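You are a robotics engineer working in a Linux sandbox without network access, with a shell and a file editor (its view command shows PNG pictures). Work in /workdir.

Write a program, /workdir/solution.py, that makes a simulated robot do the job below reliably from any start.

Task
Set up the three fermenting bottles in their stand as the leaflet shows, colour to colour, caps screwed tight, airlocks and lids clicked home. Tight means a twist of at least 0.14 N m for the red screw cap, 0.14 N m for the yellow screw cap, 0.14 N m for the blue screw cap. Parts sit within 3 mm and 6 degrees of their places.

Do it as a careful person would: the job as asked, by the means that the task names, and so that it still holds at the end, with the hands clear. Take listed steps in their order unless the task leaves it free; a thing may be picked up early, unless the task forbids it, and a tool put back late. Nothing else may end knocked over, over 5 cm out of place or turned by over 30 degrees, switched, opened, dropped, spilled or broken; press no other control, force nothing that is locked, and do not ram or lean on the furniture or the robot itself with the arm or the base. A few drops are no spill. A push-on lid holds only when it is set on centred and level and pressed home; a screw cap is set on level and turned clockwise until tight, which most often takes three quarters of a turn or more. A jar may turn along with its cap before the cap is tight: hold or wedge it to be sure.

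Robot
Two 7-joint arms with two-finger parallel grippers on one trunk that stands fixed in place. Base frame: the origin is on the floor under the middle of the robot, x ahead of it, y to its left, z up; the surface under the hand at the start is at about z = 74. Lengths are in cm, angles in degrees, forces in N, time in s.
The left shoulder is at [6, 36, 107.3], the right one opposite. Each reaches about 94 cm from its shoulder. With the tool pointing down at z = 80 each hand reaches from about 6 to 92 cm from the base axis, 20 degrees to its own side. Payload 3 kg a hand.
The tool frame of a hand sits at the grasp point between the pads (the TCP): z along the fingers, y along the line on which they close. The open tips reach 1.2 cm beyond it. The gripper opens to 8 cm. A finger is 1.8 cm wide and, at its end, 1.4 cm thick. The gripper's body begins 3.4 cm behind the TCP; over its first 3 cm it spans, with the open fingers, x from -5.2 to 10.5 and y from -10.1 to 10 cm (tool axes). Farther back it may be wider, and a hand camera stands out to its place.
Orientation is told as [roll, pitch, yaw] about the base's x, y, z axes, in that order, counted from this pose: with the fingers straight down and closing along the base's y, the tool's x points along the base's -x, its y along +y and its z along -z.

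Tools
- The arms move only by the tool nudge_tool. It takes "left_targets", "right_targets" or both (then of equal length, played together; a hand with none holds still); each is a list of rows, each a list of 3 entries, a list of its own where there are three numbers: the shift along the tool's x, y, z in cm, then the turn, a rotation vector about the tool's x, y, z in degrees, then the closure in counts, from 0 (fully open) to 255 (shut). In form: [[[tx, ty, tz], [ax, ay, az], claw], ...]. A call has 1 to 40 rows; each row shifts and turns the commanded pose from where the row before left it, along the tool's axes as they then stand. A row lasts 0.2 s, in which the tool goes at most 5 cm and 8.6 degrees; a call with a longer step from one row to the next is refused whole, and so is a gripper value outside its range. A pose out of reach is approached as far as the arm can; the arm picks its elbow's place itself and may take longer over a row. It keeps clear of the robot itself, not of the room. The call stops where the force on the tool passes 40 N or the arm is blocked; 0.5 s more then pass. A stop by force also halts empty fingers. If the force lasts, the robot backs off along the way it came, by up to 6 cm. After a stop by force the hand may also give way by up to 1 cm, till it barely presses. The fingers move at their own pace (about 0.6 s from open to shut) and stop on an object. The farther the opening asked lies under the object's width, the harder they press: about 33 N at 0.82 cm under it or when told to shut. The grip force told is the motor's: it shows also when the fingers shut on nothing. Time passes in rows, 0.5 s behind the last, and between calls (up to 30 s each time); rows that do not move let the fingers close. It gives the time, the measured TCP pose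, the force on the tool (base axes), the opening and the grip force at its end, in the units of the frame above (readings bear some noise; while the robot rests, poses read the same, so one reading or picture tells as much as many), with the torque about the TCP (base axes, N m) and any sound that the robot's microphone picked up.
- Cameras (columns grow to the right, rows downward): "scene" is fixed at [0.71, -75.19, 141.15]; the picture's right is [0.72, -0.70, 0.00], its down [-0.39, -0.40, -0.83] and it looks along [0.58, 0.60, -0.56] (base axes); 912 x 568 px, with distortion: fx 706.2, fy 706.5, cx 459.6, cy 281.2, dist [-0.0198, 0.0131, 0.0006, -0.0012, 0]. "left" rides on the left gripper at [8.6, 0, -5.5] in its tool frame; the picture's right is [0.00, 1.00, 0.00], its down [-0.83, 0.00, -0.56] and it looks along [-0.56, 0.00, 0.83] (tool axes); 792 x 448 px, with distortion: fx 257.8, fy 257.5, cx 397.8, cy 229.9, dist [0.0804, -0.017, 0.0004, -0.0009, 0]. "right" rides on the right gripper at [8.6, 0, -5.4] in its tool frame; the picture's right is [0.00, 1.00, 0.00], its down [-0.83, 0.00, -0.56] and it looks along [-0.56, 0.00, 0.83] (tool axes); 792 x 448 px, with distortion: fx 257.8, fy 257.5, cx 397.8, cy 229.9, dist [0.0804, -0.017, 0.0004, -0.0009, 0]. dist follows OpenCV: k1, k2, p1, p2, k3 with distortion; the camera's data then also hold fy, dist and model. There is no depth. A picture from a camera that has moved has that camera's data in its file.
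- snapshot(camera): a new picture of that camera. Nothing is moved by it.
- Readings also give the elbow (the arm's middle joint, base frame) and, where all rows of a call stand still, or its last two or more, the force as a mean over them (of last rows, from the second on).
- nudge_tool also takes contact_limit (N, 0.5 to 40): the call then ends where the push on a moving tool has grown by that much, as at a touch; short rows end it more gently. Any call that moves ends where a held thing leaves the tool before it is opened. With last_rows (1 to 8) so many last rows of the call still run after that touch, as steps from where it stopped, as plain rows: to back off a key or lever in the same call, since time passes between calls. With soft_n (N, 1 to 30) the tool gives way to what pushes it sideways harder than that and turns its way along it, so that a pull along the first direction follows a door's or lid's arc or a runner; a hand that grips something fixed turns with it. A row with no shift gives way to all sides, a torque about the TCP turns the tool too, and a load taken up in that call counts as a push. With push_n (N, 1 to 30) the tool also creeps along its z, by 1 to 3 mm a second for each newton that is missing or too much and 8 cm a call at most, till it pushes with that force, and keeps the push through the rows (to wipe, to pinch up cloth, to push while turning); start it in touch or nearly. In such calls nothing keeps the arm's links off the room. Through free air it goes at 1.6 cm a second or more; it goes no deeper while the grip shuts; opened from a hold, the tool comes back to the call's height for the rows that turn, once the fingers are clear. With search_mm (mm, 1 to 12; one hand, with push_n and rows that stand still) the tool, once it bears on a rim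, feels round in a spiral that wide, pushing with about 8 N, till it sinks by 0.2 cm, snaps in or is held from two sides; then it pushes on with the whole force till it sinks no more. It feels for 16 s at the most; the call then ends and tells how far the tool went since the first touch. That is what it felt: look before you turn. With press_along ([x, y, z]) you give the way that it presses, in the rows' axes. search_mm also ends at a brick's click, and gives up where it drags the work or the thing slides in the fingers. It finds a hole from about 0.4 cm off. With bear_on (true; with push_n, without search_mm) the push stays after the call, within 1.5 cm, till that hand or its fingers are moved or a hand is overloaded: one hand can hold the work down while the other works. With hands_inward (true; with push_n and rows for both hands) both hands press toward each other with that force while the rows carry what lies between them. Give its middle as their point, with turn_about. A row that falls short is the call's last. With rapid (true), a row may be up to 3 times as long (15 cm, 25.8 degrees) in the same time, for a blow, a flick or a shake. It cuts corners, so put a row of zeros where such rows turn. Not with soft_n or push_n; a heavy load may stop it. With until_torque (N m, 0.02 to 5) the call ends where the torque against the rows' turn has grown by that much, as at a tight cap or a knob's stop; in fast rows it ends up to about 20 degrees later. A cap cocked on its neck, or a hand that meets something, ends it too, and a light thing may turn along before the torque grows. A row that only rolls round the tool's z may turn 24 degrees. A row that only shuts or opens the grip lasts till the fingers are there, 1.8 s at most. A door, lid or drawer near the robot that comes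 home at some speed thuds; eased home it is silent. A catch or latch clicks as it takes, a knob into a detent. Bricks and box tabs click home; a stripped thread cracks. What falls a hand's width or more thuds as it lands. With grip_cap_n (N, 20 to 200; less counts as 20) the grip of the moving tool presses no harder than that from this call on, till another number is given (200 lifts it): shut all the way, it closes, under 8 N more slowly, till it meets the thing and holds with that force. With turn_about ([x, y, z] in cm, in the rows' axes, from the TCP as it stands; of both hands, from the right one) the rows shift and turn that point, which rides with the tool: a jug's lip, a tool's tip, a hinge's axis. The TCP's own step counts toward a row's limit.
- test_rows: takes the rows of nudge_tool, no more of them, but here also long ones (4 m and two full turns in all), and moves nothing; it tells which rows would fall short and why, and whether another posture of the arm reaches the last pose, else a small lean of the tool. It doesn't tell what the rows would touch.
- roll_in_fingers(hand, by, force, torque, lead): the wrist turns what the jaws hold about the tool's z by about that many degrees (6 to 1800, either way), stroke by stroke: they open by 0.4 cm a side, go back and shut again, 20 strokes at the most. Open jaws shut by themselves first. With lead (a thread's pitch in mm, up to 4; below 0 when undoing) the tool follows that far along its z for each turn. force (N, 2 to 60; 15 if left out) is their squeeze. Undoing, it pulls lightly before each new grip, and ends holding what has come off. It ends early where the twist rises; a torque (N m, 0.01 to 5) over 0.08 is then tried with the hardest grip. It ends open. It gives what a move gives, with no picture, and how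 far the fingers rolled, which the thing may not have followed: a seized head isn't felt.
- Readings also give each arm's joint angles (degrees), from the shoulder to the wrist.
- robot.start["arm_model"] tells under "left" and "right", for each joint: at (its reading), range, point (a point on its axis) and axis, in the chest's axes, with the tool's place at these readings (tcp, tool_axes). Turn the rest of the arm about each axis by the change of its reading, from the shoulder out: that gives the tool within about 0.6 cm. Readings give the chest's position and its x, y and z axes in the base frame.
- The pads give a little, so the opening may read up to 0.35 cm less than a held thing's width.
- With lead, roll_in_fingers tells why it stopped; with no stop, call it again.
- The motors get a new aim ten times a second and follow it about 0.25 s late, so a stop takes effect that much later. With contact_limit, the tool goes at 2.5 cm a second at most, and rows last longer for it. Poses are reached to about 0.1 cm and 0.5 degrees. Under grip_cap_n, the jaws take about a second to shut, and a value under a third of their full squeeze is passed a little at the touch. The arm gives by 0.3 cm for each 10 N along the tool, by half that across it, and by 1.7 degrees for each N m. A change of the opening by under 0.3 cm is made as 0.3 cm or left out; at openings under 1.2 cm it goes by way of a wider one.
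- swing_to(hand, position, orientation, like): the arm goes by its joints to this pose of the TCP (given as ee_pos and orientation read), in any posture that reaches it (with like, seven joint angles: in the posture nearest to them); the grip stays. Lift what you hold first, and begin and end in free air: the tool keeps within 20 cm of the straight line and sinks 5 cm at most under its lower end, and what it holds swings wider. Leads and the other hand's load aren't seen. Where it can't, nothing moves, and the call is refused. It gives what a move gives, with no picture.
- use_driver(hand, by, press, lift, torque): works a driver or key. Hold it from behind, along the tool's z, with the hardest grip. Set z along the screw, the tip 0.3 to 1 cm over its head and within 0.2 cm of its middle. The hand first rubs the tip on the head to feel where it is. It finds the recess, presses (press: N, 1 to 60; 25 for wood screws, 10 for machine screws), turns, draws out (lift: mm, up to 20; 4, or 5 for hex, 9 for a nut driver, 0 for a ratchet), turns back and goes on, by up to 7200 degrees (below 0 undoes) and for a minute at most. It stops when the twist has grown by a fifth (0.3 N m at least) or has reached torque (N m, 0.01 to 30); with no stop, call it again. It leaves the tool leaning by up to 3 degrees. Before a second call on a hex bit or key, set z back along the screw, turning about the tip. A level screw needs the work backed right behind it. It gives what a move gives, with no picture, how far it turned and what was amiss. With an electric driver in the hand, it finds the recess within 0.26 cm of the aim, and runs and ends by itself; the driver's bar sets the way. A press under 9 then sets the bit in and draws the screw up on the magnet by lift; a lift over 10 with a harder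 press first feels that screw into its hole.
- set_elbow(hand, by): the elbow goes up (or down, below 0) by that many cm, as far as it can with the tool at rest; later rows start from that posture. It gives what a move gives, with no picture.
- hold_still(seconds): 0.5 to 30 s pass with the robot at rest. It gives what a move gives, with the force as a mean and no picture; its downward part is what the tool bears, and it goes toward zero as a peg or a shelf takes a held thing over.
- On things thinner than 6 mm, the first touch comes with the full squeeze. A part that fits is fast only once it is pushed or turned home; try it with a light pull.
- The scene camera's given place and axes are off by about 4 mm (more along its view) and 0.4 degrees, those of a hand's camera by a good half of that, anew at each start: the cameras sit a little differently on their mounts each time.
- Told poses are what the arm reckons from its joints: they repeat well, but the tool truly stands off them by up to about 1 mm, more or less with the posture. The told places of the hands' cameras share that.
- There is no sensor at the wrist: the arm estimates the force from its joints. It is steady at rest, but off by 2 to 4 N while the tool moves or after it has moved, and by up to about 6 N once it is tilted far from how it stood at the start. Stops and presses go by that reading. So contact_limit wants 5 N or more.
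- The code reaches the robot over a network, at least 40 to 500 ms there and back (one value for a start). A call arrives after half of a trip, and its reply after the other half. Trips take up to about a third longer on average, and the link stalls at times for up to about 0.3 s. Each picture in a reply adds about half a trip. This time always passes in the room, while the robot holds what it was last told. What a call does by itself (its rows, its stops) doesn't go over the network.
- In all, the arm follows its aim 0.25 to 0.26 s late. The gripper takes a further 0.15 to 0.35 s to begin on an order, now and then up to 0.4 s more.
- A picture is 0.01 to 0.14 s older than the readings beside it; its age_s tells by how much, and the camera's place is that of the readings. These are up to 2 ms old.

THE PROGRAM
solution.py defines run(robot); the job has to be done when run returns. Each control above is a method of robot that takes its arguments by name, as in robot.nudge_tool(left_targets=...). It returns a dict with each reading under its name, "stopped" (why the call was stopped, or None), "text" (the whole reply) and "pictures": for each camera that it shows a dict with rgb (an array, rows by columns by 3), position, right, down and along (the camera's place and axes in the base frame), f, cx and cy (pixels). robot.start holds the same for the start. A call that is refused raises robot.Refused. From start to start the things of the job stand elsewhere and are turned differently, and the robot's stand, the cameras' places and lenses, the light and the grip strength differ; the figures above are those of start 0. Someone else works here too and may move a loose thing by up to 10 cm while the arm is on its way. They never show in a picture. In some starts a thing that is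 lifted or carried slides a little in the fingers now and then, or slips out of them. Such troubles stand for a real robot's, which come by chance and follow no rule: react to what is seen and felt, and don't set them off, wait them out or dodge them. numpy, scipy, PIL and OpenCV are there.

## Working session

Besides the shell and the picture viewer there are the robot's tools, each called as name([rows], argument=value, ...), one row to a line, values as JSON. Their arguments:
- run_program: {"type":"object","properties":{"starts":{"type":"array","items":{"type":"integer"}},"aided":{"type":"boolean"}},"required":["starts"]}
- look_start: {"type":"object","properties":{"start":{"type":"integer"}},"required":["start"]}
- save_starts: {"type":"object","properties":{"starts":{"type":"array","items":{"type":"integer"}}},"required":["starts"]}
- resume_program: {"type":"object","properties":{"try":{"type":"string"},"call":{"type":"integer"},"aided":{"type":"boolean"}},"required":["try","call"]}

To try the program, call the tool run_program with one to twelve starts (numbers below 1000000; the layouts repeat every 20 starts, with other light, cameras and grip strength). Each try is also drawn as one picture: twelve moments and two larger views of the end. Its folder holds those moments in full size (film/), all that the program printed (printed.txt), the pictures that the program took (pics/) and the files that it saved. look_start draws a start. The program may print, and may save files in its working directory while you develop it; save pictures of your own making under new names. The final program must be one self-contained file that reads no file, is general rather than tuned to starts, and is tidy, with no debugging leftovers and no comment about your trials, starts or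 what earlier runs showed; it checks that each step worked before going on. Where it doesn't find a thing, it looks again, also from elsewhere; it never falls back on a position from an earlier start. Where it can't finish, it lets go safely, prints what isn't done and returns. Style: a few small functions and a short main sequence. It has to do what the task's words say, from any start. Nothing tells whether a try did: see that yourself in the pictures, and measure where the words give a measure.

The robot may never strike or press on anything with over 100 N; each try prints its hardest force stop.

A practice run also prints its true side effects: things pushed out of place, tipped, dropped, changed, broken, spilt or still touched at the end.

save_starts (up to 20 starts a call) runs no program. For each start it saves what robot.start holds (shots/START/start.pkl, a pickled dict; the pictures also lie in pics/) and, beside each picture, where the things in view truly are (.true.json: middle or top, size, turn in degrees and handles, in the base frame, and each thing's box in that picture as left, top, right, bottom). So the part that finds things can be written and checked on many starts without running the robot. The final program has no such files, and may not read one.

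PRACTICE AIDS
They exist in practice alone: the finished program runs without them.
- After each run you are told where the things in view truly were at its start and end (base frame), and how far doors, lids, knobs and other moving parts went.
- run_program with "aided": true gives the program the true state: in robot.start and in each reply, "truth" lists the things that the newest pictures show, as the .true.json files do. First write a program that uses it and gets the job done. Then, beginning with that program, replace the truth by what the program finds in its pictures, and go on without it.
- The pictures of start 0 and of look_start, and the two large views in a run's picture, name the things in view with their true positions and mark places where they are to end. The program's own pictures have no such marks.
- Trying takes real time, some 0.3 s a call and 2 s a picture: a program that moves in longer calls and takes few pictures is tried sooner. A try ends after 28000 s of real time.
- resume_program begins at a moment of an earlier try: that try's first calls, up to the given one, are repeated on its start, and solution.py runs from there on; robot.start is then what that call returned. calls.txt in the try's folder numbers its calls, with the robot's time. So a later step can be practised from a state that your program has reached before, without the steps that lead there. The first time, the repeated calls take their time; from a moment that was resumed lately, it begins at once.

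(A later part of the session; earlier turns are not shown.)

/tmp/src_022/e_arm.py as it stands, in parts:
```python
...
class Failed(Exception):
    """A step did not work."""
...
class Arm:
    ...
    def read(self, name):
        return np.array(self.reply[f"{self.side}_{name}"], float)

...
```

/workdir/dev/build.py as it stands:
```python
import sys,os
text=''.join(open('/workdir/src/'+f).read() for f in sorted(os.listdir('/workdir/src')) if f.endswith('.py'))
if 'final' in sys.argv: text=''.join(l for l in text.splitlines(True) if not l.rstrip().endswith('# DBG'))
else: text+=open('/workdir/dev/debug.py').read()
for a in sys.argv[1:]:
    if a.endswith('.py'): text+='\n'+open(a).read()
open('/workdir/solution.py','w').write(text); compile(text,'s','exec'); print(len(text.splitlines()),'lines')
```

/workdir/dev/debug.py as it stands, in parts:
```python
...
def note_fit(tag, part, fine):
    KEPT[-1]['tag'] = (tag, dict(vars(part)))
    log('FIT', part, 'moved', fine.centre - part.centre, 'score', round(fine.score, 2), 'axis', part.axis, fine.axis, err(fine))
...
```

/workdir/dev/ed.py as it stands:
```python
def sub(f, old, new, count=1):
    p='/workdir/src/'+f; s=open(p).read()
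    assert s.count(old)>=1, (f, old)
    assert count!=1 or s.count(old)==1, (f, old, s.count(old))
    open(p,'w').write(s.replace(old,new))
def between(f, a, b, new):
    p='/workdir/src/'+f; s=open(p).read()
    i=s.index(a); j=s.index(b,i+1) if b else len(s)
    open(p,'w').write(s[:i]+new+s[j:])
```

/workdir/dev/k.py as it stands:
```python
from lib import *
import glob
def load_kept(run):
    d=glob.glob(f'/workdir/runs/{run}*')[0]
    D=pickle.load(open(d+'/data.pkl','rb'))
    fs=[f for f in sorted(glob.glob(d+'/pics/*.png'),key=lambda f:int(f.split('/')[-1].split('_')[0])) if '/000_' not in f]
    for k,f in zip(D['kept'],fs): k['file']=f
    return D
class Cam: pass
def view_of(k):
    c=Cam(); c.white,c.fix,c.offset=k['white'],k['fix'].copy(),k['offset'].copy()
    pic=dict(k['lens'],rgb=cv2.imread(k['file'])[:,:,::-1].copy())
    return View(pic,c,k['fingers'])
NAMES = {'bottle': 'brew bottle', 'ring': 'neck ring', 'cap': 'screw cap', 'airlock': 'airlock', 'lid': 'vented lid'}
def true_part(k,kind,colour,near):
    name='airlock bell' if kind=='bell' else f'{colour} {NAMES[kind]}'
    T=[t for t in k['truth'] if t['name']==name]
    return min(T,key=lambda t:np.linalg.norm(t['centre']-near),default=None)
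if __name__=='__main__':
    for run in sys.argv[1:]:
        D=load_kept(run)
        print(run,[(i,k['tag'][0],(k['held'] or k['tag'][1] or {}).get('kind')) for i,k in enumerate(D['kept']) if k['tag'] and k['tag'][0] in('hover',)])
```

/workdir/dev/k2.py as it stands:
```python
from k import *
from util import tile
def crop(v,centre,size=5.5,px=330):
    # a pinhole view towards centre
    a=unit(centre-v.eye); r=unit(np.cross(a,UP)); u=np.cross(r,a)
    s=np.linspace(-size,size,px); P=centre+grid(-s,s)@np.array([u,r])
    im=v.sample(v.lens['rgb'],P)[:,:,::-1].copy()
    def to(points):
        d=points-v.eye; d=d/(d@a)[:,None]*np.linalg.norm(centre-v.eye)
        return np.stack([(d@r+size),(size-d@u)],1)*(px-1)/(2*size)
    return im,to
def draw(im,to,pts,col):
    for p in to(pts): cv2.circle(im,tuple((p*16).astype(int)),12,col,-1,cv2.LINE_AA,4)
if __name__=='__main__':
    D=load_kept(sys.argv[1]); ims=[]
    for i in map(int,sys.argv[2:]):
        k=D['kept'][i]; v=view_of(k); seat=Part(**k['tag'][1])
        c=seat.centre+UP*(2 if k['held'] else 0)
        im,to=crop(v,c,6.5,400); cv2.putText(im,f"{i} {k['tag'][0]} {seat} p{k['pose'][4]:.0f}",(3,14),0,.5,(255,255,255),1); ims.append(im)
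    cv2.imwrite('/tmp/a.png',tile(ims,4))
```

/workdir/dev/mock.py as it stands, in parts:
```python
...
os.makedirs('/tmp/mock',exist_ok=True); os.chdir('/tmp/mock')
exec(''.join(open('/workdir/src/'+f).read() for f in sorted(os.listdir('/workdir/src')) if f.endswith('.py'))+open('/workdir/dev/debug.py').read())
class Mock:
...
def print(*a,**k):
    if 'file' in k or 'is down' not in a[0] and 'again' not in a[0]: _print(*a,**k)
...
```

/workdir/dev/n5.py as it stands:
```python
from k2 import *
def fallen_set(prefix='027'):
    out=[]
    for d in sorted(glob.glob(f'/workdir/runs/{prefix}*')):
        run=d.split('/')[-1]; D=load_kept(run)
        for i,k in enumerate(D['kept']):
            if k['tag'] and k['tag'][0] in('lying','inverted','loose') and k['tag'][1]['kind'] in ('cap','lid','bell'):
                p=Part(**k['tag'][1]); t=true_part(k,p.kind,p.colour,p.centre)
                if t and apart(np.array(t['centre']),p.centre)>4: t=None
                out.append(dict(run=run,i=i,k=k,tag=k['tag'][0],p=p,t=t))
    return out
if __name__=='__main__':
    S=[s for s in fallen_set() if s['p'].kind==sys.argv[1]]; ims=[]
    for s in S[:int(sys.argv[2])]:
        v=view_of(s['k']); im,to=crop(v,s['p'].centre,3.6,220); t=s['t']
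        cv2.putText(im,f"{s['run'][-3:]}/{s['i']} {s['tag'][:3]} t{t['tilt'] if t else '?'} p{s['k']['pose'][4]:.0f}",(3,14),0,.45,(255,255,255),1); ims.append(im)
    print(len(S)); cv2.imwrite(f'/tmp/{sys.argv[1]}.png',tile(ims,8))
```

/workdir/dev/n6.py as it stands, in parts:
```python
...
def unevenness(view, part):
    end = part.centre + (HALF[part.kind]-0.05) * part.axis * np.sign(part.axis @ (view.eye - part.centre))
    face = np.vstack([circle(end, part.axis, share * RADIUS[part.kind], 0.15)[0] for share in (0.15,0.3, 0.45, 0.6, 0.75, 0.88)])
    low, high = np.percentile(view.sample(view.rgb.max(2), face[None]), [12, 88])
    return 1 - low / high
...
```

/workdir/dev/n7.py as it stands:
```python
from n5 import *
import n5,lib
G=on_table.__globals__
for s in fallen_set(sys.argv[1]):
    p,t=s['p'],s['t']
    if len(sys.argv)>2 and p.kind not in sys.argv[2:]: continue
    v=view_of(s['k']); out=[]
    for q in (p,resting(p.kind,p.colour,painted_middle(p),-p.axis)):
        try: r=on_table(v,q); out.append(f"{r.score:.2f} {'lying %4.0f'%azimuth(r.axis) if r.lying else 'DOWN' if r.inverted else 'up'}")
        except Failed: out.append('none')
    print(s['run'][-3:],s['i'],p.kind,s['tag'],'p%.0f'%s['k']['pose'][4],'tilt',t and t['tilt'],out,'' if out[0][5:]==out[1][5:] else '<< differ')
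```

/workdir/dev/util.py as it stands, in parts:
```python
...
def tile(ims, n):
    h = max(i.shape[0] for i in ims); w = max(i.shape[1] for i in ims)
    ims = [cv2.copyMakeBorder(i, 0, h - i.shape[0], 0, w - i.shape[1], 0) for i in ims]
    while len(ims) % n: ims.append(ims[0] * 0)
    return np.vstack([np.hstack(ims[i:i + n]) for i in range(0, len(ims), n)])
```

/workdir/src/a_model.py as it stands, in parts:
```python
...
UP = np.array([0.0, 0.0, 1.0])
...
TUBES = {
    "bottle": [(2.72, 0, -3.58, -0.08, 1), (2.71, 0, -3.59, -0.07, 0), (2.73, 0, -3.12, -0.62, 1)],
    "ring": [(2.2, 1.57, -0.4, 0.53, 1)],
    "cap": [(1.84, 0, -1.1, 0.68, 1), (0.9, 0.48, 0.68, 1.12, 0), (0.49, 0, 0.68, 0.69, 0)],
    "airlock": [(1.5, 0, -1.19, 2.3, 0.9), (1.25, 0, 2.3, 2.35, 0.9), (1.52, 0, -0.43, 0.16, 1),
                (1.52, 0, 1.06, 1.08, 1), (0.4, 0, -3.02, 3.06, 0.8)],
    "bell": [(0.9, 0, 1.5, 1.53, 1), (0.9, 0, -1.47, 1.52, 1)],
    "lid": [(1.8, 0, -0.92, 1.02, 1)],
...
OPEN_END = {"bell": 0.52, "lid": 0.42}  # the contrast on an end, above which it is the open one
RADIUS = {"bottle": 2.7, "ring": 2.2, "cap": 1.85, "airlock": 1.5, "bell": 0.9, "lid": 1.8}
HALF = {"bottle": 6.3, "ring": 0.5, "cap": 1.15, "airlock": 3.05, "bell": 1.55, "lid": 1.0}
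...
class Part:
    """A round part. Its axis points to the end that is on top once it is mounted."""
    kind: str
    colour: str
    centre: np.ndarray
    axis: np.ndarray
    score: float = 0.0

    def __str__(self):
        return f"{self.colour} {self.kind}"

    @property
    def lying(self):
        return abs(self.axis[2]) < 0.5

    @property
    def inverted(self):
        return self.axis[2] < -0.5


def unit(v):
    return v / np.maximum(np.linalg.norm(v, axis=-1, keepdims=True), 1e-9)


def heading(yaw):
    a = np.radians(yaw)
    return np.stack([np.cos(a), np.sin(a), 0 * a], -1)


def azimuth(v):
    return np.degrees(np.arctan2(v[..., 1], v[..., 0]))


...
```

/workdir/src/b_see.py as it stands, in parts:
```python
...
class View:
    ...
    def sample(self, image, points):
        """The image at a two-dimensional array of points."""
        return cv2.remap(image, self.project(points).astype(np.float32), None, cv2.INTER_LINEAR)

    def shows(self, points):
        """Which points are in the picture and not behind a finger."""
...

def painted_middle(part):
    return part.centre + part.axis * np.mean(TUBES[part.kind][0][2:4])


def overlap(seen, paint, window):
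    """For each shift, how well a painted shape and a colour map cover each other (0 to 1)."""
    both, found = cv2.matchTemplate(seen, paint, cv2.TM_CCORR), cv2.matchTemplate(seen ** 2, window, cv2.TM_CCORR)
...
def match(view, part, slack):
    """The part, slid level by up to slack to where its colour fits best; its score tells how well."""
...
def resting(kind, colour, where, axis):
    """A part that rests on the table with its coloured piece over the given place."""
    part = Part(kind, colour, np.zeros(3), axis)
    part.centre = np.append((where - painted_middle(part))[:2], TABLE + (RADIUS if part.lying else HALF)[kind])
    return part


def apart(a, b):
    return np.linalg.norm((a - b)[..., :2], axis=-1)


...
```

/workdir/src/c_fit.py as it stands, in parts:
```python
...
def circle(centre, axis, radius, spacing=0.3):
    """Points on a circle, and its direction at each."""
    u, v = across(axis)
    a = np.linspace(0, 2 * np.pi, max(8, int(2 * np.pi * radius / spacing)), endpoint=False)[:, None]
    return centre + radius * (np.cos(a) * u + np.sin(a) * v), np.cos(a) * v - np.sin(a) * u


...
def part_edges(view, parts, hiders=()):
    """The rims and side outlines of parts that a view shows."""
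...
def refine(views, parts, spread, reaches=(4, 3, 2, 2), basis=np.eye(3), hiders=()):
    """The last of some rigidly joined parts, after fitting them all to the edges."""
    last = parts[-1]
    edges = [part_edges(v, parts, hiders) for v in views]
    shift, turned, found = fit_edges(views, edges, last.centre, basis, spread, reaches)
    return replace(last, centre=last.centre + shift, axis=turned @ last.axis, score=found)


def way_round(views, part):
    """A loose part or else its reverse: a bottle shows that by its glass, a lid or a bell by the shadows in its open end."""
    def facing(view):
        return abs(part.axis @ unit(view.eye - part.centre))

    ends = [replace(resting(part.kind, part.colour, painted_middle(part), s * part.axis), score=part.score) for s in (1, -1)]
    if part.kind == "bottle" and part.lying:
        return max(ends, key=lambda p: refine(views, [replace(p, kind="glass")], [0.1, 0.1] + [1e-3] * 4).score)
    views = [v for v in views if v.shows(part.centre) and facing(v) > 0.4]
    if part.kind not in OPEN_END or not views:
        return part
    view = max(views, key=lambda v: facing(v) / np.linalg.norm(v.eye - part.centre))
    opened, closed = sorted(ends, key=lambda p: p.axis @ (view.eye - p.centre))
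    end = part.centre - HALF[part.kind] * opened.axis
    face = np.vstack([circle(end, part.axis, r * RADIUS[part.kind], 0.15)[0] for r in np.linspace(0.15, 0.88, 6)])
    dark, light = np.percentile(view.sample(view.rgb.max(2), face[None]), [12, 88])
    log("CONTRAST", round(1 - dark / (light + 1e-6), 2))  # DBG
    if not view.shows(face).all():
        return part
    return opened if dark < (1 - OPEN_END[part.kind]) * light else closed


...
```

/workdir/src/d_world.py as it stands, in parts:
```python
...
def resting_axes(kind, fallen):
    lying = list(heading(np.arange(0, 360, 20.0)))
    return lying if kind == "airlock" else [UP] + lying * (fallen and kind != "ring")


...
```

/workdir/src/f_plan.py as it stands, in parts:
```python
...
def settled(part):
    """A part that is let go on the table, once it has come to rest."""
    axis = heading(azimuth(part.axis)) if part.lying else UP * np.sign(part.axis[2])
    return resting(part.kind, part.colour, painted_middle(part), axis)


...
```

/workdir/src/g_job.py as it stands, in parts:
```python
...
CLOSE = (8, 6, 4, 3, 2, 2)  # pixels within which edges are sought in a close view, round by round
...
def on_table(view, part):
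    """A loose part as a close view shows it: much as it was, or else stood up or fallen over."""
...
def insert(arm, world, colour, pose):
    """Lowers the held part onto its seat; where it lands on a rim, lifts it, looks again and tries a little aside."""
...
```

```bash
cd /workdir; export OMP_NUM_THREADS=1; cat dev/lib.py; python dev/build.py; cat > dev/n8.py <<'E'
from k2 import *
# normal upright close views: cap reversed score, lid/bell contrast
def fitted(view,part,axes):
    guesses = (resting(part.kind, part.colour, painted_middle(part), axis) for axis in axes)
    rough = max((match(view, guess, 1.5) for guess in guesses), key=lambda p: p.score)
    fine = refine([view], [rough], [0.2, 0.2, 1e-3, 1e-3, 1e-3, 5 if rough.lying else 1e-3], CLOSE[2:])
    return replace(fine, score=rough.score + fine.score)
def contrast(view,part):
    ends=[replace(part,axis=s*part.axis) for s in (1,-1)]
    opened, closed = sorted(ends, key=lambda p: p.axis @ (view.eye - p.centre))
    end = part.centre - HALF[part.kind] * opened.axis
    face = np.vstack([circle(end, part.axis, r * RADIUS[part.kind], 0.15)[0] for r in np.linspace(0.15, 0.88, 6)])
    dark, light = np.percentile(view.sample(view.rgb.max(2), face[None]), [12, 88])
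    return 1-dark/(light+1e-6), view.shows(face).all()
if __name__=='__main__':
  R={'cap':[],'lid':[],'bell':[]}
  for d in sorted(glob.glob('/workdir/runs/01[4-7]*')+glob.glob('/workdir/runs/02[12]*')):
    run=d.split('/')[-1]
    try: D=load_kept(run)
    except Exception as e: print(run,e); continue
    for i,k in enumerate(D['kept']):
        if k['tag'] and k['tag'][0]=='loose' and k['tag'][1]['kind'] in R:
            p=Part(**k['tag'][1]); t=true_part(k,p.kind,p.colour,p.centre)
            if p.lying or (t and apart(np.array(t['centre']),p.centre)<2 and t['tilt']>10): continue
            v=view_of(k); f=fitted(v,p,[UP])
            if f.score<1.05: continue
            x=f.score-fitted(v,p,[-UP]).score if p.kind=='cap' else contrast(v,f)[0]
            R[p.kind].append((round(x,2),round(f.score,2),run,i,round(k['pose'][4])))
  for kind,r in R.items():
    print(kind,len(r)); print(sorted(r,reverse=kind!='cap')[:10]); print('lowest fits',sorted(r,key=lambda x:x[1])[:6])
E
cd dev; time python n8.py
```

```text
from data import *
import time
exec(''.join(l for f in sorted(__import__('os').listdir('/workdir/src')) if f.endswith('.py') for l in open('/workdir/src/'+f) if not l.rstrip().endswith('# DBG')))
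NAMES={'bottle':'brew bottle','ring':'neck ring','cap':'screw cap','airlock':'airlock','lid':'vented lid'}
def mkviews(data,tag='survey',cams=None):
    cams=cams or {a:Camera([e for e in data if e['arm']==a][0]['pic']) for a in('left','right')}
    out=[]
    for e in data:
        if e['tag']==tag:
            b=hand_balls(8)[:10]; b[:,:3]=b[:,:3]@e['R'].T+e['p']
            out.append(View(e['pic'],cams[e['arm']],b)); out[-1].arm=e['arm']
    return out,cams
def world_of(s):
    data,truth=dataset(s); views,cams=mkviews(data); cal,_=mkviews(data,'cal',cams)
    w=World(); w.stand=find_stand(views); first=w.stand
    w.stand=replace(w.stand,top=np.append(w.stand.top[:2],77))
    sc=[]
    for i,a in enumerate(cams):
        st=w.stand.refined([v for v in cal if v.arm==a],[1,1,.3,1e-3,1e-3,3,.2,.2,.2,.2,.2,.2],(14,12,10,8,6,4,3,2,2)); sc.append(round(st.score,2))
        if i==0: w.stand=Stand(np.append(st.top[:2],77),st.yaw)
        cams[a].offset=w.stand.top-st.top
    w.leaflet,w.wall=backdrop(views,w.stand)
    return w,views,truth,first,sc,cams
1508 lines
014_start30 list indices must be integers or slices, not str
014_start31 list indices must be integers or slices, not str
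014_start32 list indices must be integers or slices, not str
014_start33 list indices must be integers or slices, not str
014_start34 list indices must be integers or slices, not str
014_start35 list indices must be integers or slices, not str
014_start36 list indices must be integers or slices, not str
014_start37 list indices must be integers or slices, not str
014_start38 list indices must be integers or slices, not str
014_start39 list indices must be integers or slices, not str
016_start40 [Errno 2] No such file or directory: '/workdir/runs/016_start40/data.pkl'
cap 90
[(-0.74, 1.17, '022_start104', 123, 12), (-0.63, 1.23, '022_start104', 163, 12), (-0.63, 1.26, '022_start104', 143, 12), (-0.61, 1.31, '022_start104', 111, 12), (0.24, 1.82, '021_start93', 63, 46), (0.27, 1.78, '022_start112', 98, 20), (0.29, 1.75, '022_start108', 111, 20), (0.33, 1.8, '022_start108', 123, 20), (0.33, 1.83, '021_start93', 53, 12), (0.34, 1.75, '022_start104', 93, 28)]
lowest fits [(-0.74, 1.17, '022_start104', 123, 12), (-0.63, 1.23, '022_start104', 163, 12), (-0.63, 1.26, '022_start104', 143, 12), (-0.61, 1.31, '022_start104', 111, 12), (0.55, 1.72, '017_start77', 55, 0), (0.34, 1.75, '022_start104', 93, 28)]
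lid 77
[(np.float64(0.38), 1.86, '021_start95', 111, 12), (np.float64(0.38), 1.86, '017_start60', 122, 0), (np.float64(0.34), 1.84, '021_start89', 81, 12), (np.float64(0.33), 1.77, '021_start81', 122, 12), (np.float64(0.32), 1.93, '017_start77', 97, 0), (np.float64(0.31), 1.67, '017_start75', 161, 0), (np.float64(0.3), 1.85, '021_start95', 108, 12), (np.float64(0.3), 1.83, '022_start108', 22, 0), (np.float64(0.28), 1.84, '021_start86', 80, 0), (np.float64(0.27), 1.88, '021_start89', 84, 12)]
lowest fits [(np.float64(0.31), 1.67, '017_start75', 161, 0), (np.float64(0.21), 1.67, '021_start81', 119, -12), (np.float64(0.16), 1.72, '022_start104', 211, 28), (np.float64(0.19), 1.72, '022_start108', 198, 20), (np.float64(0.1), 1.75, '017_start64', 80, 0), (np.float64(0.25), 1.75, '021_start95', 35, 0)]
bell 72
[(np.float64(0.21), 1.69, '021_start93', 99, -12), (np.float64(0.17), 1.86, '017_start77', 88, 0), (np.float64(0.17), 1.82, '017_start77', 94, 12), (np.float64(0.16), 1.8, '017_start77', 91, 0), (np.float64(0.16), 1.78, '022_start104', 190, 12), (np.float64(0.15), 1.87, '021_start86', 68, 12), (np.float64(0.15), 1.82, '021_start97', 99, 12), (np.float64(0.15), 1.81, '021_start97', 93, 20), (np.float64(0.15), 1.81, '017_start67', 81, 0), (np.float64(0.15), 1.67, '017_start62', 68, 0)]
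lowest fits [(np.float64(0.12), 1.51, '017_start60', 115, -26), (np.float64(0.1), 1.54, '021_start81', 113, 12), (np.float64(0.13), 1.6, '021_start81', 110, 0), (np.float64(0.09), 1.63, '022_start104', 205, 12), (np.float64(0.13), 1.66, '017_start68', 68, 0), (np.float64(0.08), 1.66, '021_start93', 112, 0)]
real	0m13.022s
user	0m11.758s
sys	0m0.340s
```

```bash
cd /workdir; export OMP_NUM_THREADS=1; cat dev/ed.py dev/n2.py dev/n6.py; cat > /tmp/e.py <<'E'
import sys; sys.path.insert(0,'/workdir/dev')
from ed import *
sub('a_model','''    "bell": [(0.9, 0, 1.5, 1.53, 1), (0.9, 0, -1.47, 1.52, 1)],''','''    "bell": [(0.9, 0, -1.47, 1.52, 1), (0.9, 0, 1.5, 1.53, 1), (0.66, 0, -1.48, -1.47, 0)],''')
sub('a_model','''    """A round part. Its axis points to the end that is on top once it is mounted."""''','''    """A round part. Its axis points to the end that is on top once it is mounted; if it has tumbled, that is in doubt."""''')
sub('a_model','''    score: float = 0.0

    def __str__''','''    score: float = 0.0
    tumbled: bool = False

    def __str__''')
sub('b_see','''def painted_middle(part):
    return part.centre + part.axis * np.mean(TUBES[part.kind][0][2:4])
''','''def painted_middle(part):
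    """The middle of a part's patch of colour; of a standing bell only the top is bright."""
    if part.kind == "bell":
        return part.centre + 1.515 * abs(part.axis[2]) * UP
    return part.centre + part.axis * np.mean(TUBES[part.kind][0][2:4])
''')
sub('b_see','''def apart(a, b):''','''def rested(part, axis):
    """The same part at the same place, resting with that axis."""
    return replace(part, centre=resting(part.kind, part.colour, painted_middle(part), axis).centre, axis=axis)


def apart(a, b):''')
sub('c_fit','''[replace(resting(part.kind, part.colour, painted_middle(part), s * part.axis), score=part.score) for s in (1, -1)]''','''[rested(part, part.axis), rested(part, -part.axis)]''')
sub('f_plan','''    axis = heading(azimuth(part.axis)) if part.lying else UP * np.sign(part.axis[2])
    return resting(part.kind, part.colour, painted_middle(part), axis)
''','''    return rested(part, heading(azimuth(part.axis)) if part.lying else UP * np.sign(part.axis[2]))
''')
E
python /tmp/e.py
```

```text
def sub(f, old, new, count=1):
    p='/workdir/src/'+f; s=open(p).read()
    assert s.count(old)>=1, (f, old)
    assert count!=1 or s.count(old)==1, (f, old, s.count(old))
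    open(p,'w').write(s.replace(old,new))
def between(f, a, b, new):
    p='/workdir/src/'+f; s=open(p).read()
    i=s.index(a); j=s.index(b,i+1) if b else len(s)
    open(p,'w').write(s[:i]+new+s[j:])
from k2 import *
import re
def rebuild(run, nth, counts):
    D=load_kept(run); W=D['world']; w=World(Stand(*W['stand']),W['leaflet'],W['wall'],W['clutter'])
    w.loose=[Part(*p) for p in W['loose']]; w.find_spots()
    for c,n in zip(COLOURS,counts):
        for k in STEPS[:n]: w.stacks[c].append(w.seat(k,c))
    line=[l for l in open(glob.glob(f'/workdir/runs/{run}*')[0]+'/log.txt') if l.startswith('LOOSE')][nth]
    L=eval(line[6:]); w.loose=[Part(n.split()[1],n.split()[0],np.array(c),UP if not ly else heading(0.)) for n,c,ly,s in L]
    return D,w
class R: pass
def arms_of(l=0):
    r=R(); r.start=pickle.load(open(f'/workdir/shots/{l}/start.pkl','rb')); return [Arm(r,s) for s in('left','right')]
if __name__=='__main__':
    ims=[]
    for run,nth,counts,name in (('022_start112',-1,(4,4,3),'blue airlock'),('021_start83',1,(1,1,0),'blue bottle')):
        D,w=rebuild(run,nth,counts); part=[p for p in w.loose if str(p)==name][0]; arms=arms_of()
        T=[t for k in D['kept'] for t in k['truth'] if t['name'].startswith(name.split()[0]) and name.split()[1] in t['name'] and t['tilt']>80 and apart(np.array(t['centre']),part.centre)<5]
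        print(run,w.stand,w.leaflet.round(1).tolist(),w.wall[:,0],T[-1:] )
        vs=[view_of(k) for k in D['kept'][-60:] if k['pose'][2]>105 and not k['held']]; vs=[v for v in vs if v.shows(part.centre)]; vs.sort(key=lambda v:apart(v.eye,part.centre))
        for v in (vs[0],vs[len(vs)//2]): ims.append(crop(v,part.centre,18,700)[0])
    cv2.imwrite('/tmp/a.png',tile(ims,2))
from n5 import *
def unevenness(view, part):
    end = part.centre + (HALF[part.kind]-0.05) * part.axis * np.sign(part.axis @ (view.eye - part.centre))
    face = np.vstack([circle(end, part.axis, share * RADIUS[part.kind], 0.15)[0] for share in (0.15,0.3, 0.45, 0.6, 0.75, 0.88)])
    low, high = np.percentile(view.sample(view.rgb.max(2), face[None]), [12, 88])
    return 1 - low / high
rows=[]
for d in sorted(glob.glob('/workdir/runs/027*'))+sorted(glob.glob('/workdir/runs/022_start10[24]')):
    run=d.split('/')[-1]; D=load_kept(run); seen=set()
    for i,k in enumerate(D['kept']):
        if k['held'] or i%2 and not k['tag']: continue
        v=None
        for t in k['truth']:
            kind='lid' if 'lid' in t['name'] else 'bell' if 'bell' in t['name'] else None
            if not kind or t['centre'][2]>77 or t['centre'][2]<70: continue
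            c=np.array(t['centre']); colour='white' if kind=='bell' else t['name'].split()[0]
            key=(t['name'],tuple(c.round()),tuple(k['pose'].round(-1)))
            if key in seen: continue
            seen.add(key)
            v=v or view_of(k)
            if not v.shows(c) or np.linalg.norm(v.eye-c)>55: continue
            if 80<t['tilt']<100:
                p=max((match(v,Part(kind,colour,c,heading(a)),0.3) for a in np.arange(0,180,10.)),key=lambda p:p.score); state='lying'
            else: p=match(v,Part(kind,colour,c,UP),0.3); state='open' if t['tilt']>100 else 'closed'
            p=refine([v],[p],[.1,.1,1e-3,1e-3,1e-3,5 if p.lying else 1e-3],(3,2,2))
            cos=abs(p.axis@unit(v.eye-c))
            if cos>0.3: rows.append((kind,state,round(np.linalg.norm(v.eye-c)),round(cos,2),round(unevenness(v,p),2),run[-3:],i,crop(v,c,3,110)[0]))
pickle.dump(rows,open('/tmp/rows.pkl','wb'))
for kind in('lid','bell'):
    for state in('closed','open'):
        for lo,hi in((0,20),(20,40),(40,56)):
            u=[r[4] for r in rows if r[:2]==(kind,state) and lo<=r[2]<hi]
            if u: print(kind,state,lo,len(u),np.percentile(u,[0,5,50,95,100]).round(2))
ims=[]
for kind in('lid','bell'):
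  for r in sorted((r for r in rows if r[1]=='lying' and r[0]==kind),key=lambda r:r[4]):
    im=r[-1].copy(); cv2.putText(im,f'{r[4]} c{r[3]} {r[2]}',(1,10),0,.38,(255,255,255),1); ims.append(im)
cv2.imwrite('/tmp/a.png',tile(ims,16))Traceback (most recent call last):
  File "/tmp/e.py", line 3, in <module>
    sub('a_model','''    "bell": [(0.9, 0, 1.5, 1.53, 1), (0.9, 0, -1.47, 1.52, 1)],''','''    "bell": [(0.9, 0, -1.47, 1.52, 1), (0.9, 0, 1.5, 1.53, 1), (0.66, 0, -1.48, -1.47, 0)],''')
    ~~~^^^^^^^^^^^^^^^^^^^^^^^^^^^^^^^^^^^^^^^^^^^^^^^^^^^^^^^^^^^^^^^^^^^^^^^^^^^^^^^^^^^^^^^^^^^^^^^^^^^^^^^^^^^^^^^^^^^^^^^^^^^^^^^^^^^^^^^^^^^^^^^^^^^^^^^^^^^^^^^^^^^^^^^^^^^^^^^^^^^
  File "/workdir/dev/ed.py", line 2, in sub
    p='/workdir/src/'+f; s=open(p).read()
                           ~~~~^^^
FileNotFoundError: [Errno 2] No such file or directory: '/workdir/src/a_model'
```

```bash
cd /workdir; export OMP_NUM_THREADS=1; sed -i "s#p='/workdir/src/'+f;#p='/workdir/src/'+f.removesuffix('.py')+'.py';#" dev/ed.py; cat >> /tmp/e.py <<'E'
between('g_job','def on_table','def in_fingers','''def on_table(view, part):
    """A loose part as a close view shows it: much as it was, or else stood up or fallen over."""
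    def fitted(axes):
        rough = max((match(view, rested(part, axis), 1.5) for axis in axes), key=lambda p: p.score)
        fine = refine([view], [rough], [0.2, 0.2, 1e-3, 1e-3, 1e-3, 5 if rough.lying else 1e-3], CLOSE[2:])
        return replace(fine, score=rough.score + fine.score)

    seen = fitted(heading(azimuth(part.axis) + np.arange(-30, 31, 10)) if part.lying else [part.axis])
    if seen.score < 1.45 or part.tumbled:
        others = [replace(fitted([axis]), tumbled=True) for axis in resting_axes(part.kind, fallen=True)]
        if part.kind in OPEN_END:
            others = [p for p in others if p.axis @ part.axis > -0.1 or not p.lying]
        seen = max([seen, *others], key=lambda p: p.score + 0.15 * (p is seen and part.kind != "cap"))
    note_fit("loose", part, seen)  # DBG
    if seen.score < 1.05:
        raise Failed(f"the {part} is not where it was")
    return way_round([view], seen) if seen.tumbled else seen


''')
sub('d_world','''    return lying if kind == "airlock" else [UP] + lying * (fallen and kind != "ring")''','''    if kind == "airlock":
        return lying
    return [UP] + (lying + [-UP] * (kind in ("cap", "bell"))) * (fallen and kind != "ring")''')
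sub('d_world','''        offers = [way_round(views, p) if p.lying else p for p in offers]''','''        offers = [replace(way_round(views, p) if p.lying else p, tumbled=fallen) for p in offers]''')
sub('g_job','''        part.centre, part.axis = seen.centre, seen.axis
''','''        part.centre, part.axis, part.tumbled = seen.centre, seen.axis, seen.tumbled
''')
E
python /tmp/e.py; sed -i 's/for q in (p,resting(p.kind,p.colour,painted_middle(p),-p.axis)):/for q in (replace(p,tumbled=True),replace(rested(p,-p.axis),tumbled=True)):/' dev/n7.py; cd dev; time python n7.py 027
```

```text
101 22 cap loose p54 tilt 0 ['1.85 up', '1.85 up'] 
101 23 cap loose p54 tilt None ['1.89 up', '1.89 up'] 
101 24 cap lying p-0 tilt None ['1.73 lying  180', '1.73 lying  180'] 
101 25 cap lying p-26 tilt None ['1.80 lying  179', '1.80 lying  179'] 
101 26 lid loose p54 tilt 0 ['1.95 up', '1.90 up'] 
101 27 lid lying p-26 tilt 91 ['1.89 lying   90', '1.87 lying   90'] 
101 28 lid lying p46 tilt 91 ['1.68 lying   91', '1.63 lying  -91'] << differ
101 29 lid loose p46 tilt 91 ['1.55 lying  -90', '1.63 lying   90'] << differ
101 30 lid loose p54 tilt 0 ['1.95 up', '1.92 up'] 
101 31 lid lying p46 tilt 91 ['1.63 lying  -59', '1.62 lying  121'] << differ
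101 32 lid lying p-26 tilt 91 ['1.86 lying  -60', '1.82 lying  -60'] 
101 33 lid lying p20 tilt 91 ['1.61 lying  -60', '1.64 lying  120'] << differ
101 34 lid lying p46 tilt 91 ['1.62 lying  -61', '1.64 lying  119'] << differ
101 35 bell loose p54 tilt 0 ['1.70 up', '1.70 up'] 
101 36 bell lying p20 tilt 90 ['1.61 lying  -58', '1.66 lying  122'] << differ
101 37 bell loose p46 tilt 90 ['1.58 lying  122', '1.64 lying  -58'] << differ
101 38 bell loose p46 tilt 90 ['1.62 lying  123', '1.52 lying  -57'] << differ
101 39 bell loose p54 tilt None ['1.67 up', '1.67 up'] 
101 40 bell lying p20 tilt None ['1.61 lying  -89', '1.65 lying   90'] << differ
101 70 cap loose p54 tilt None ['1.86 DOWN', '1.86 DOWN'] 
101 71 cap loose p36 tilt None ['1.85 lying   30', '1.79 lying   30'] 
101 78 cap loose p20 tilt None ['1.82 up', '1.82 up'] 
101 83 cap loose p12 tilt None ['1.84 lying  180', '1.84 lying  180'] 
101 84 cap loose p36 tilt None ['1.88 lying  151', '1.80 lying  151'] 
101 101 bell loose p12 tilt None ['1.76 up', '1.76 up'] 
101 105 bell loose p36 tilt None ['1.63 lying  -89', '1.63 lying   91'] << differ
101 163 bell loose p12 tilt None ['none', 'none'] 
101 174 lid loose p46 tilt None ['1.64 lying  120', '1.70 lying  -60'] << differ
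101 194 lid loose p-0 tilt None ['1.70 DOWN', '1.66 DOWN'] 
101 205 lid loose p54 tilt None ['1.73 DOWN', '1.74 DOWN'] 
101 216 lid loose p54 tilt None ['1.55 up', '1.55 up'] 
101 227 lid loose p-0 tilt None ['1.75 DOWN', '1.71 DOWN'] 
101 238 lid loose p54 tilt None ['1.58 up', '1.58 up'] 
101 249 lid loose p20 tilt None ['1.94 DOWN', '1.94 DOWN'] 
101 260 lid loose p54 tilt None ['1.79 DOWN', '1.93 DOWN'] 
101 271 lid loose p20 tilt None ['1.94 DOWN', '1.89 DOWN'] 
101 282 lid loose p54 tilt None ['1.92 DOWN', '1.92 DOWN'] 
101 293 lid loose p20 tilt None ['1.91 DOWN', '1.90 DOWN'] 
101 304 lid loose p54 tilt None ['1.92 DOWN', '1.93 DOWN'] 
103 22 cap loose p54 tilt 0 ['1.81 up', '1.81 up'] 
103 23 cap lying p0 tilt 180 ['none', 'none'] 
103 24 cap lying p-26 tilt 180 ['none', 'none'] 
103 25 cap lying p46 tilt 180 ['none', 'none'] 
103 26 cap loose p54 tilt 0 ['1.86 up', '1.86 up'] 
103 27 cap lying p0 tilt 90 ['1.82 lying   91', '1.79 lying   92'] << differ
103 28 cap lying p-26 tilt 90 ['1.82 lying   90', '1.70 lying  -90'] << differ
103 29 cap lying p46 tilt 90 ['1.77 lying   91', '1.70 lying   90'] << differ
103 30 lid loose p54 tilt 0 ['1.90 up', '1.93 up'] 
103 31 lid lying p-26 tilt 91 ['1.88 lying  -60', '1.86 lying  -60'] 
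103 32 lid lying p20 tilt 91 ['1.78 lying  -60', '1.76 lying  120'] << differ
103 33 lid lying p46 tilt 91 ['1.79 lying  -59', '1.74 lying  121'] << differ
103 34 lid loose p46 tilt 91 ['1.72 lying  120', '1.66 lying  -59'] << differ
103 35 lid inverted p20 tilt 180 ['1.75 DOWN', '1.75 DOWN'] 
103 36 lid loose p54 tilt 0 ['1.89 up', '1.89 up'] 
103 37 lid lying p46 tilt 91 ['1.68 lying -121', '1.69 lying   60'] << differ
103 38 lid lying p-26 tilt 91 ['1.86 lying -121', '1.81 lying -121'] 
103 39 lid lying p20 tilt 91 ['1.64 lying -121', '1.64 lying   59'] << differ
103 40 lid lying p46 tilt 91 ['1.69 lying -121', '1.72 lying   60'] << differ
103 41 bell loose p54 tilt 0 ['1.84 up', '1.84 up'] 
103 42 bell lying p-26 tilt 90 ['1.44 lying  -91', '1.49 lying  -91'] 
103 43 bell lying p20 tilt 90 ['1.62 lying  -90', '1.71 lying   90'] << differ
103 44 bell loose p54 tilt 0 ['1.65 up', '1.65 up'] 
103 45 bell lying p-26 tilt 90 ['1.36 lying -180', '1.42 lying  180'] << differ
103 46 bell lying p46 tilt 90 ['1.64 lying  180', '1.65 lying   -0'] << differ
103 75 cap loose p54 tilt 180 ['1.86 DOWN', '1.86 DOWN'] 
103 76 cap loose p20 tilt 90 ['1.95 lying -120', '1.92 lying -120'] 
103 87 cap loose p12 tilt 90 ['1.85 lying -120', '1.85 lying -120'] 
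103 98 cap loose p20 tilt 90 ['1.85 lying -121', '1.85 lying -121'] 
103 109 cap loose p12 tilt 90 ['1.83 lying -120', '1.85 lying -120'] 
103 120 cap loose p20 tilt 90 ['1.89 lying -120', '1.89 lying -120'] 
103 131 cap loose p12 tilt 90 ['1.80 lying -120', '1.80 lying -120'] 
103 142 cap loose p28 tilt 90 ['1.85 lying   91', '1.81 lying   92'] << differ
103 147 cap loose p54 tilt None ['1.87 up', '1.87 up'] 
103 158 cap loose p54 tilt None ['1.87 up', '1.87 up'] 
103 169 cap loose p54 tilt None ['1.82 up', '1.82 up'] 
103 180 cap loose p54 tilt None ['1.85 up', '1.85 up'] 
103 191 cap loose p54 tilt None ['1.88 up', '1.88 up'] 
103 202 cap loose p54 tilt None ['1.87 up', '1.87 up'] 
103 217 bell loose p12 tilt 0 ['1.86 up', '1.86 up'] 
103 220 lid loose p0 tilt 180 ['1.89 DOWN', '1.86 DOWN'] 
103 231 lid loose p54 tilt 180 ['1.92 DOWN', '1.93 DOWN'] 
103 232 lid loose p36 tilt 91 ['1.77 lying -120', '1.78 lying   60'] << differ
103 233 lid loose p36 tilt 91 ['1.76 lying -120', '1.79 lying   60'] << differ
106 22 cap loose p-32 tilt 0 ['1.77 up', '1.77 up'] 
106 23 cap lying p0 tilt 90 ['1.86 lying -120', '1.86 lying -120'] 
106 24 cap lying p20 tilt 90 ['1.89 lying -120', '1.89 lying -120'] 
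106 25 cap lying p46 tilt 90 ['1.79 lying -120', '1.79 lying -120'] 
106 26 cap loose p54 tilt None ['1.87 up', '1.87 up'] 
106 27 cap lying p-26 tilt None ['1.78 lying  179', '1.78 lying  179'] 
106 28 cap lying p46 tilt None ['1.87 lying  180', '1.87 lying  180'] 
106 29 lid loose p54 tilt None ['1.94 up', '1.91 up'] 
106 30 lid lying p46 tilt None ['1.74 lying  -90', '1.74 lying   90'] << differ
106 31 lid lying p-26 tilt None ['1.89 lying  -91', '1.86 lying  -91'] 
106 32 lid lying p20 tilt None ['1.71 lying  -91', '1.72 lying   90'] << differ
106 33 lid lying p46 tilt None ['1.70 lying  -91', '1.69 lying   89'] << differ
106 34 lid loose p46 tilt None ['1.71 lying   89', '1.71 lying  -90'] << differ
106 35 lid loose p46 tilt None ['1.77 lying   90', '1.74 lying  -90'] << differ
106 36 lid inverted p0 tilt None ['1.97 DOWN', '1.96 DOWN'] 
106 37 lid inverted p20 tilt None ['1.93 DOWN', '1.88 DOWN'] 
106 38 lid loose p54 tilt None ['1.87 up', '1.95 up'] 
106 39 lid loose p54 tilt None ['1.86 DOWN', '1.87 DOWN'] 
106 40 bell loose p-32 tilt 0 ['1.51 up', '1.51 up'] 
106 41 bell lying p46 tilt 90 ['1.51 lying  -92', '1.51 lying   87'] << differ
106 42 bell lying p-26 tilt 90 ['1.35 lying  -94', '1.20 lying  -95'] << differ
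106 43 bell lying p20 tilt 90 ['1.65 lying  -92', '1.74 lying   88'] << differ
106 44 bell lying p46 tilt 90 ['1.59 lying  -93', '1.61 lying   87'] << differ
106 45 bell loose p46 tilt 90 ['1.49 lying   87', '1.52 lying  -94'] << differ
106 46 bell loose p46 tilt 90 ['1.66 lying   87', '1.58 lying  -93'] << differ
106 47 bell inverted p-0 tilt 180 ['1.24 DOWN', '1.24 DOWN'] 
106 48 bell inverted p20 tilt 180 ['1.15 DOWN', '1.15 DOWN'] 
106 49 bell loose p54 tilt 0 ['1.78 up', '1.78 up'] 
106 50 bell lying p46 tilt 90 ['1.48 lying  -90', '1.46 lying   90'] << differ
106 51 bell lying p-26 tilt 90 ['1.39 lying  -91', '1.44 lying  -90'] << differ
106 52 bell lying p20 tilt 90 ['1.61 lying  -90', '1.70 lying   89'] << differ
106 53 bell lying p46 tilt 90 ['1.59 lying  -90', '1.65 lying   90'] << differ
106 82 cap loose p54 tilt 180 ['1.73 DOWN', '1.73 DOWN'] 
106 83 cap loose p28 tilt 90 ['1.91 lying   -1', '1.91 lying   -1'] 
106 88 cap loose p-0 tilt 0 ['1.92 up', '1.92 up'] 
106 93 cap loose p36 tilt None ['1.90 lying  180', '1.90 lying  180'] 
106 108 bell loose p12 tilt None ['none', 'none'] 
106 119 bell loose p12 tilt None ['none', 'none'] 
106 131 bell loose p12 tilt 0 ['1.83 up', '1.83 up'] 
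106 135 bell loose p36 tilt 90 ['1.59 lying  -91', '1.67 lying   89'] << differ
106 204 lid loose p12 tilt 0 ['1.95 up', '1.96 up'] 
106 207 lid loose p-0 tilt 0 ['1.85 up', '1.88 up'] 
real	0m37.526s
user	0m37.305s
sys	0m0.184s
```

```bash
cd /workdir/dev; export OMP_NUM_THREADS=1; python - <<'E'
from ed import *
sub('g_job','''for axis in resting_axes(part.kind, fallen=True)]''','''for axis in [*resting_axes(part.kind, fallen=True), -seen.axis]]''')
from k2 import *
ims=[]
for run,idx in (('027_start101',(194,205,216,238,249)),('027_start106',(39,47,48,42,51))):
    D=load_kept(run)
    for i in idx:
        k=D['kept'][i]; v=view_of(k); p=Part(**k['tag'][1]); r=on_table(v,replace(p,tumbled=True))
        im,to=crop(v,p.centre,4.5,300); draw(im,to,part_edges(v,[r])[0],(0,255,0)); cv2.putText(im,f"{i} {r.score:.2f} {r.axis.round(1)}",(3,14),0,.45,(255,255,255),1); ims.append(im)
cv2.imwrite('/tmp/a.png',tile(ims,5))
E
```

```text
(no output)
```

View /tmp/a.png

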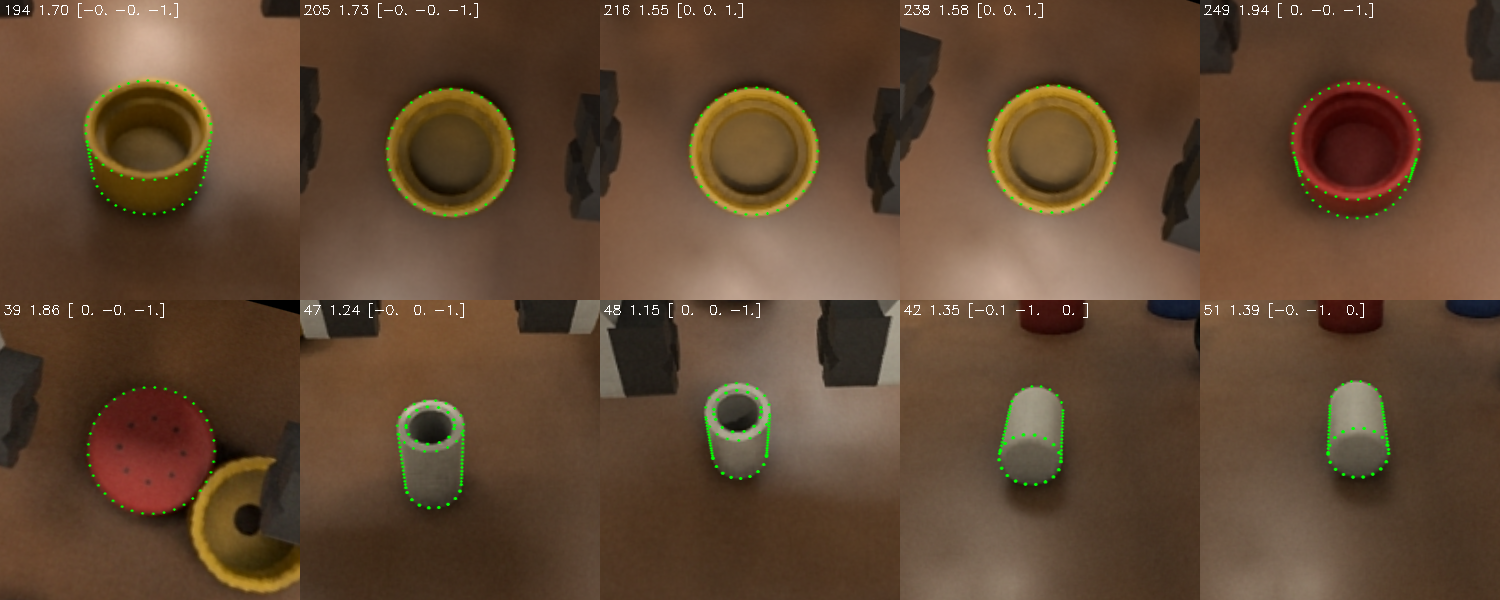

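```bash
cd /workdir/dev; export OMP_NUM_THREADS=1; cat > n9.py <<'E'
from n5 import *
from n8 import fitted, contrast
def rings(view,part):
    end = part.centre + HALF[part.kind] * part.axis * np.sign(part.axis @ (view.eye - part.centre))
    spokes = circle(np.zeros(3), part.axis, RADIUS[part.kind], 0.15)[0]
    face = end + np.multiply.outer(np.linspace(0.1, 0.9, 12), spokes)
    prof = np.median(view.sample(view.rgb.max(2), face), 1)
    return 1 - prof.min() / prof.max(), prof
rows=[]
for d in sorted(glob.glob('/workdir/runs/027*'))+sorted(glob.glob('/workdir/runs/02[12]*'))[::2]:
    run=d.split('/')[-1]; D=load_kept(run); seen=set()
    for i,k in enumerate(D['kept']):
        if not (k['tag'] and k['tag'][0] in('lying','inverted','loose') and k['tag'][1]['kind'] in ('lid','bell')): continue
        p=Part(**k['tag'][1]); v=view_of(k)
        try: r=on_table(v,replace(p,tumbled=True))
        except Failed: continue
        cos=abs(r.axis@unit(v.eye-r.centre))
        if cos>0.3: rows.append((p.kind,round(rings(v,r)[0],2),round(contrast(v,r)[0],2),round(cos,2),run[-3:],i,crop(v,r.centre,3,110)[0]))
ims=[]
for kind in('lid','bell'):
  for r in sorted((r for r in rows if r[0]==kind),key=lambda r:r[1]):
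    im=r[-1].copy(); cv2.putText(im,f'{r[1]:.2f} {r[2]:.2f} c{r[3]}',(1,10),0,.36,(255,255,255),1); ims.append(im)
cv2.imwrite('/tmp/a.png',tile(ims,16))
E
time python n9.py
```

```text
real	0m32.353s
user	0m32.084s
sys	0m0.176s
```

View /tmp/a.png

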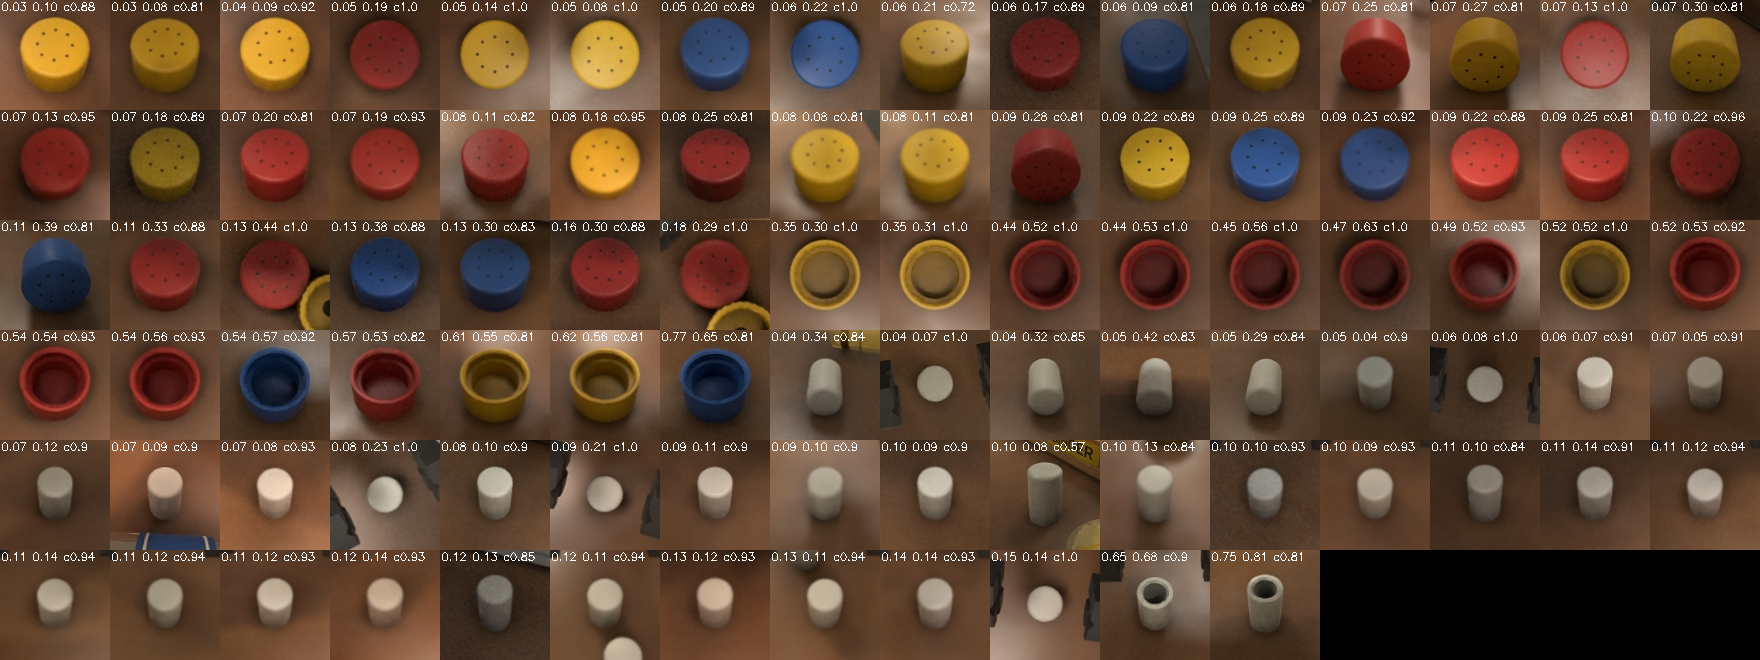

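```bash
cd /workdir/dev; export OMP_NUM_THREADS=1; python - <<'E'
s=open('n6.py').read()
i=s.index('def unevenness'); j=s.index('rows=[]')
s=s[:i]+'''def unevenness(view,part):
    end = part.centre + HALF[part.kind] * part.axis * np.sign(part.axis @ (view.eye - part.centre))
    spokes = circle(np.zeros(3), part.axis, RADIUS[part.kind], 0.15)[0]
    face = end + np.multiply.outer(np.linspace(0.1, 0.85, 12), spokes)
    prof = np.median(view.sample(view.rgb.max(2), face), 1)
    return 1 - prof.min() / prof.max()
'''+s[j:]
s=s.replace("{r[4]} c","{r[4]:.2f} c")
open('n6.py','w').write(s)
E
time python n6.py
```

```text
lid closed 0 23 [0.   0.   0.05 0.09 0.1 ]
lid closed 20 42 [nan nan nan nan nan]
lid closed 40 123 [0.01 0.02 0.05 0.09 0.11]
lid open 0 5 [0.37 0.37 0.44 0.64 0.68]
lid open 20 5 [0.47 0.48 0.58 0.63 0.64]
lid open 40 21 [0.27 0.29 0.45 0.58 0.61]
bell closed 0 34 [0.01 0.01 0.03 0.09 0.11]
bell closed 20 112 [nan nan nan nan nan]
bell closed 40 144 [0.04 0.1  0.13 0.18 0.38]
bell open 0 3 [0.66 0.67 0.75 0.76 0.76]
bell open 20 25 [nan nan nan nan nan]
bell open 40 15 [0.07 0.39 0.66 0.71 0.75]/workdir/dev/n6.py:7: RuntimeWarning: invalid value encountered in scalar divide
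  return 1 - prof.min() / prof.max()

real	0m41.393s
user	0m39.616s
sys	0m1.415s
```

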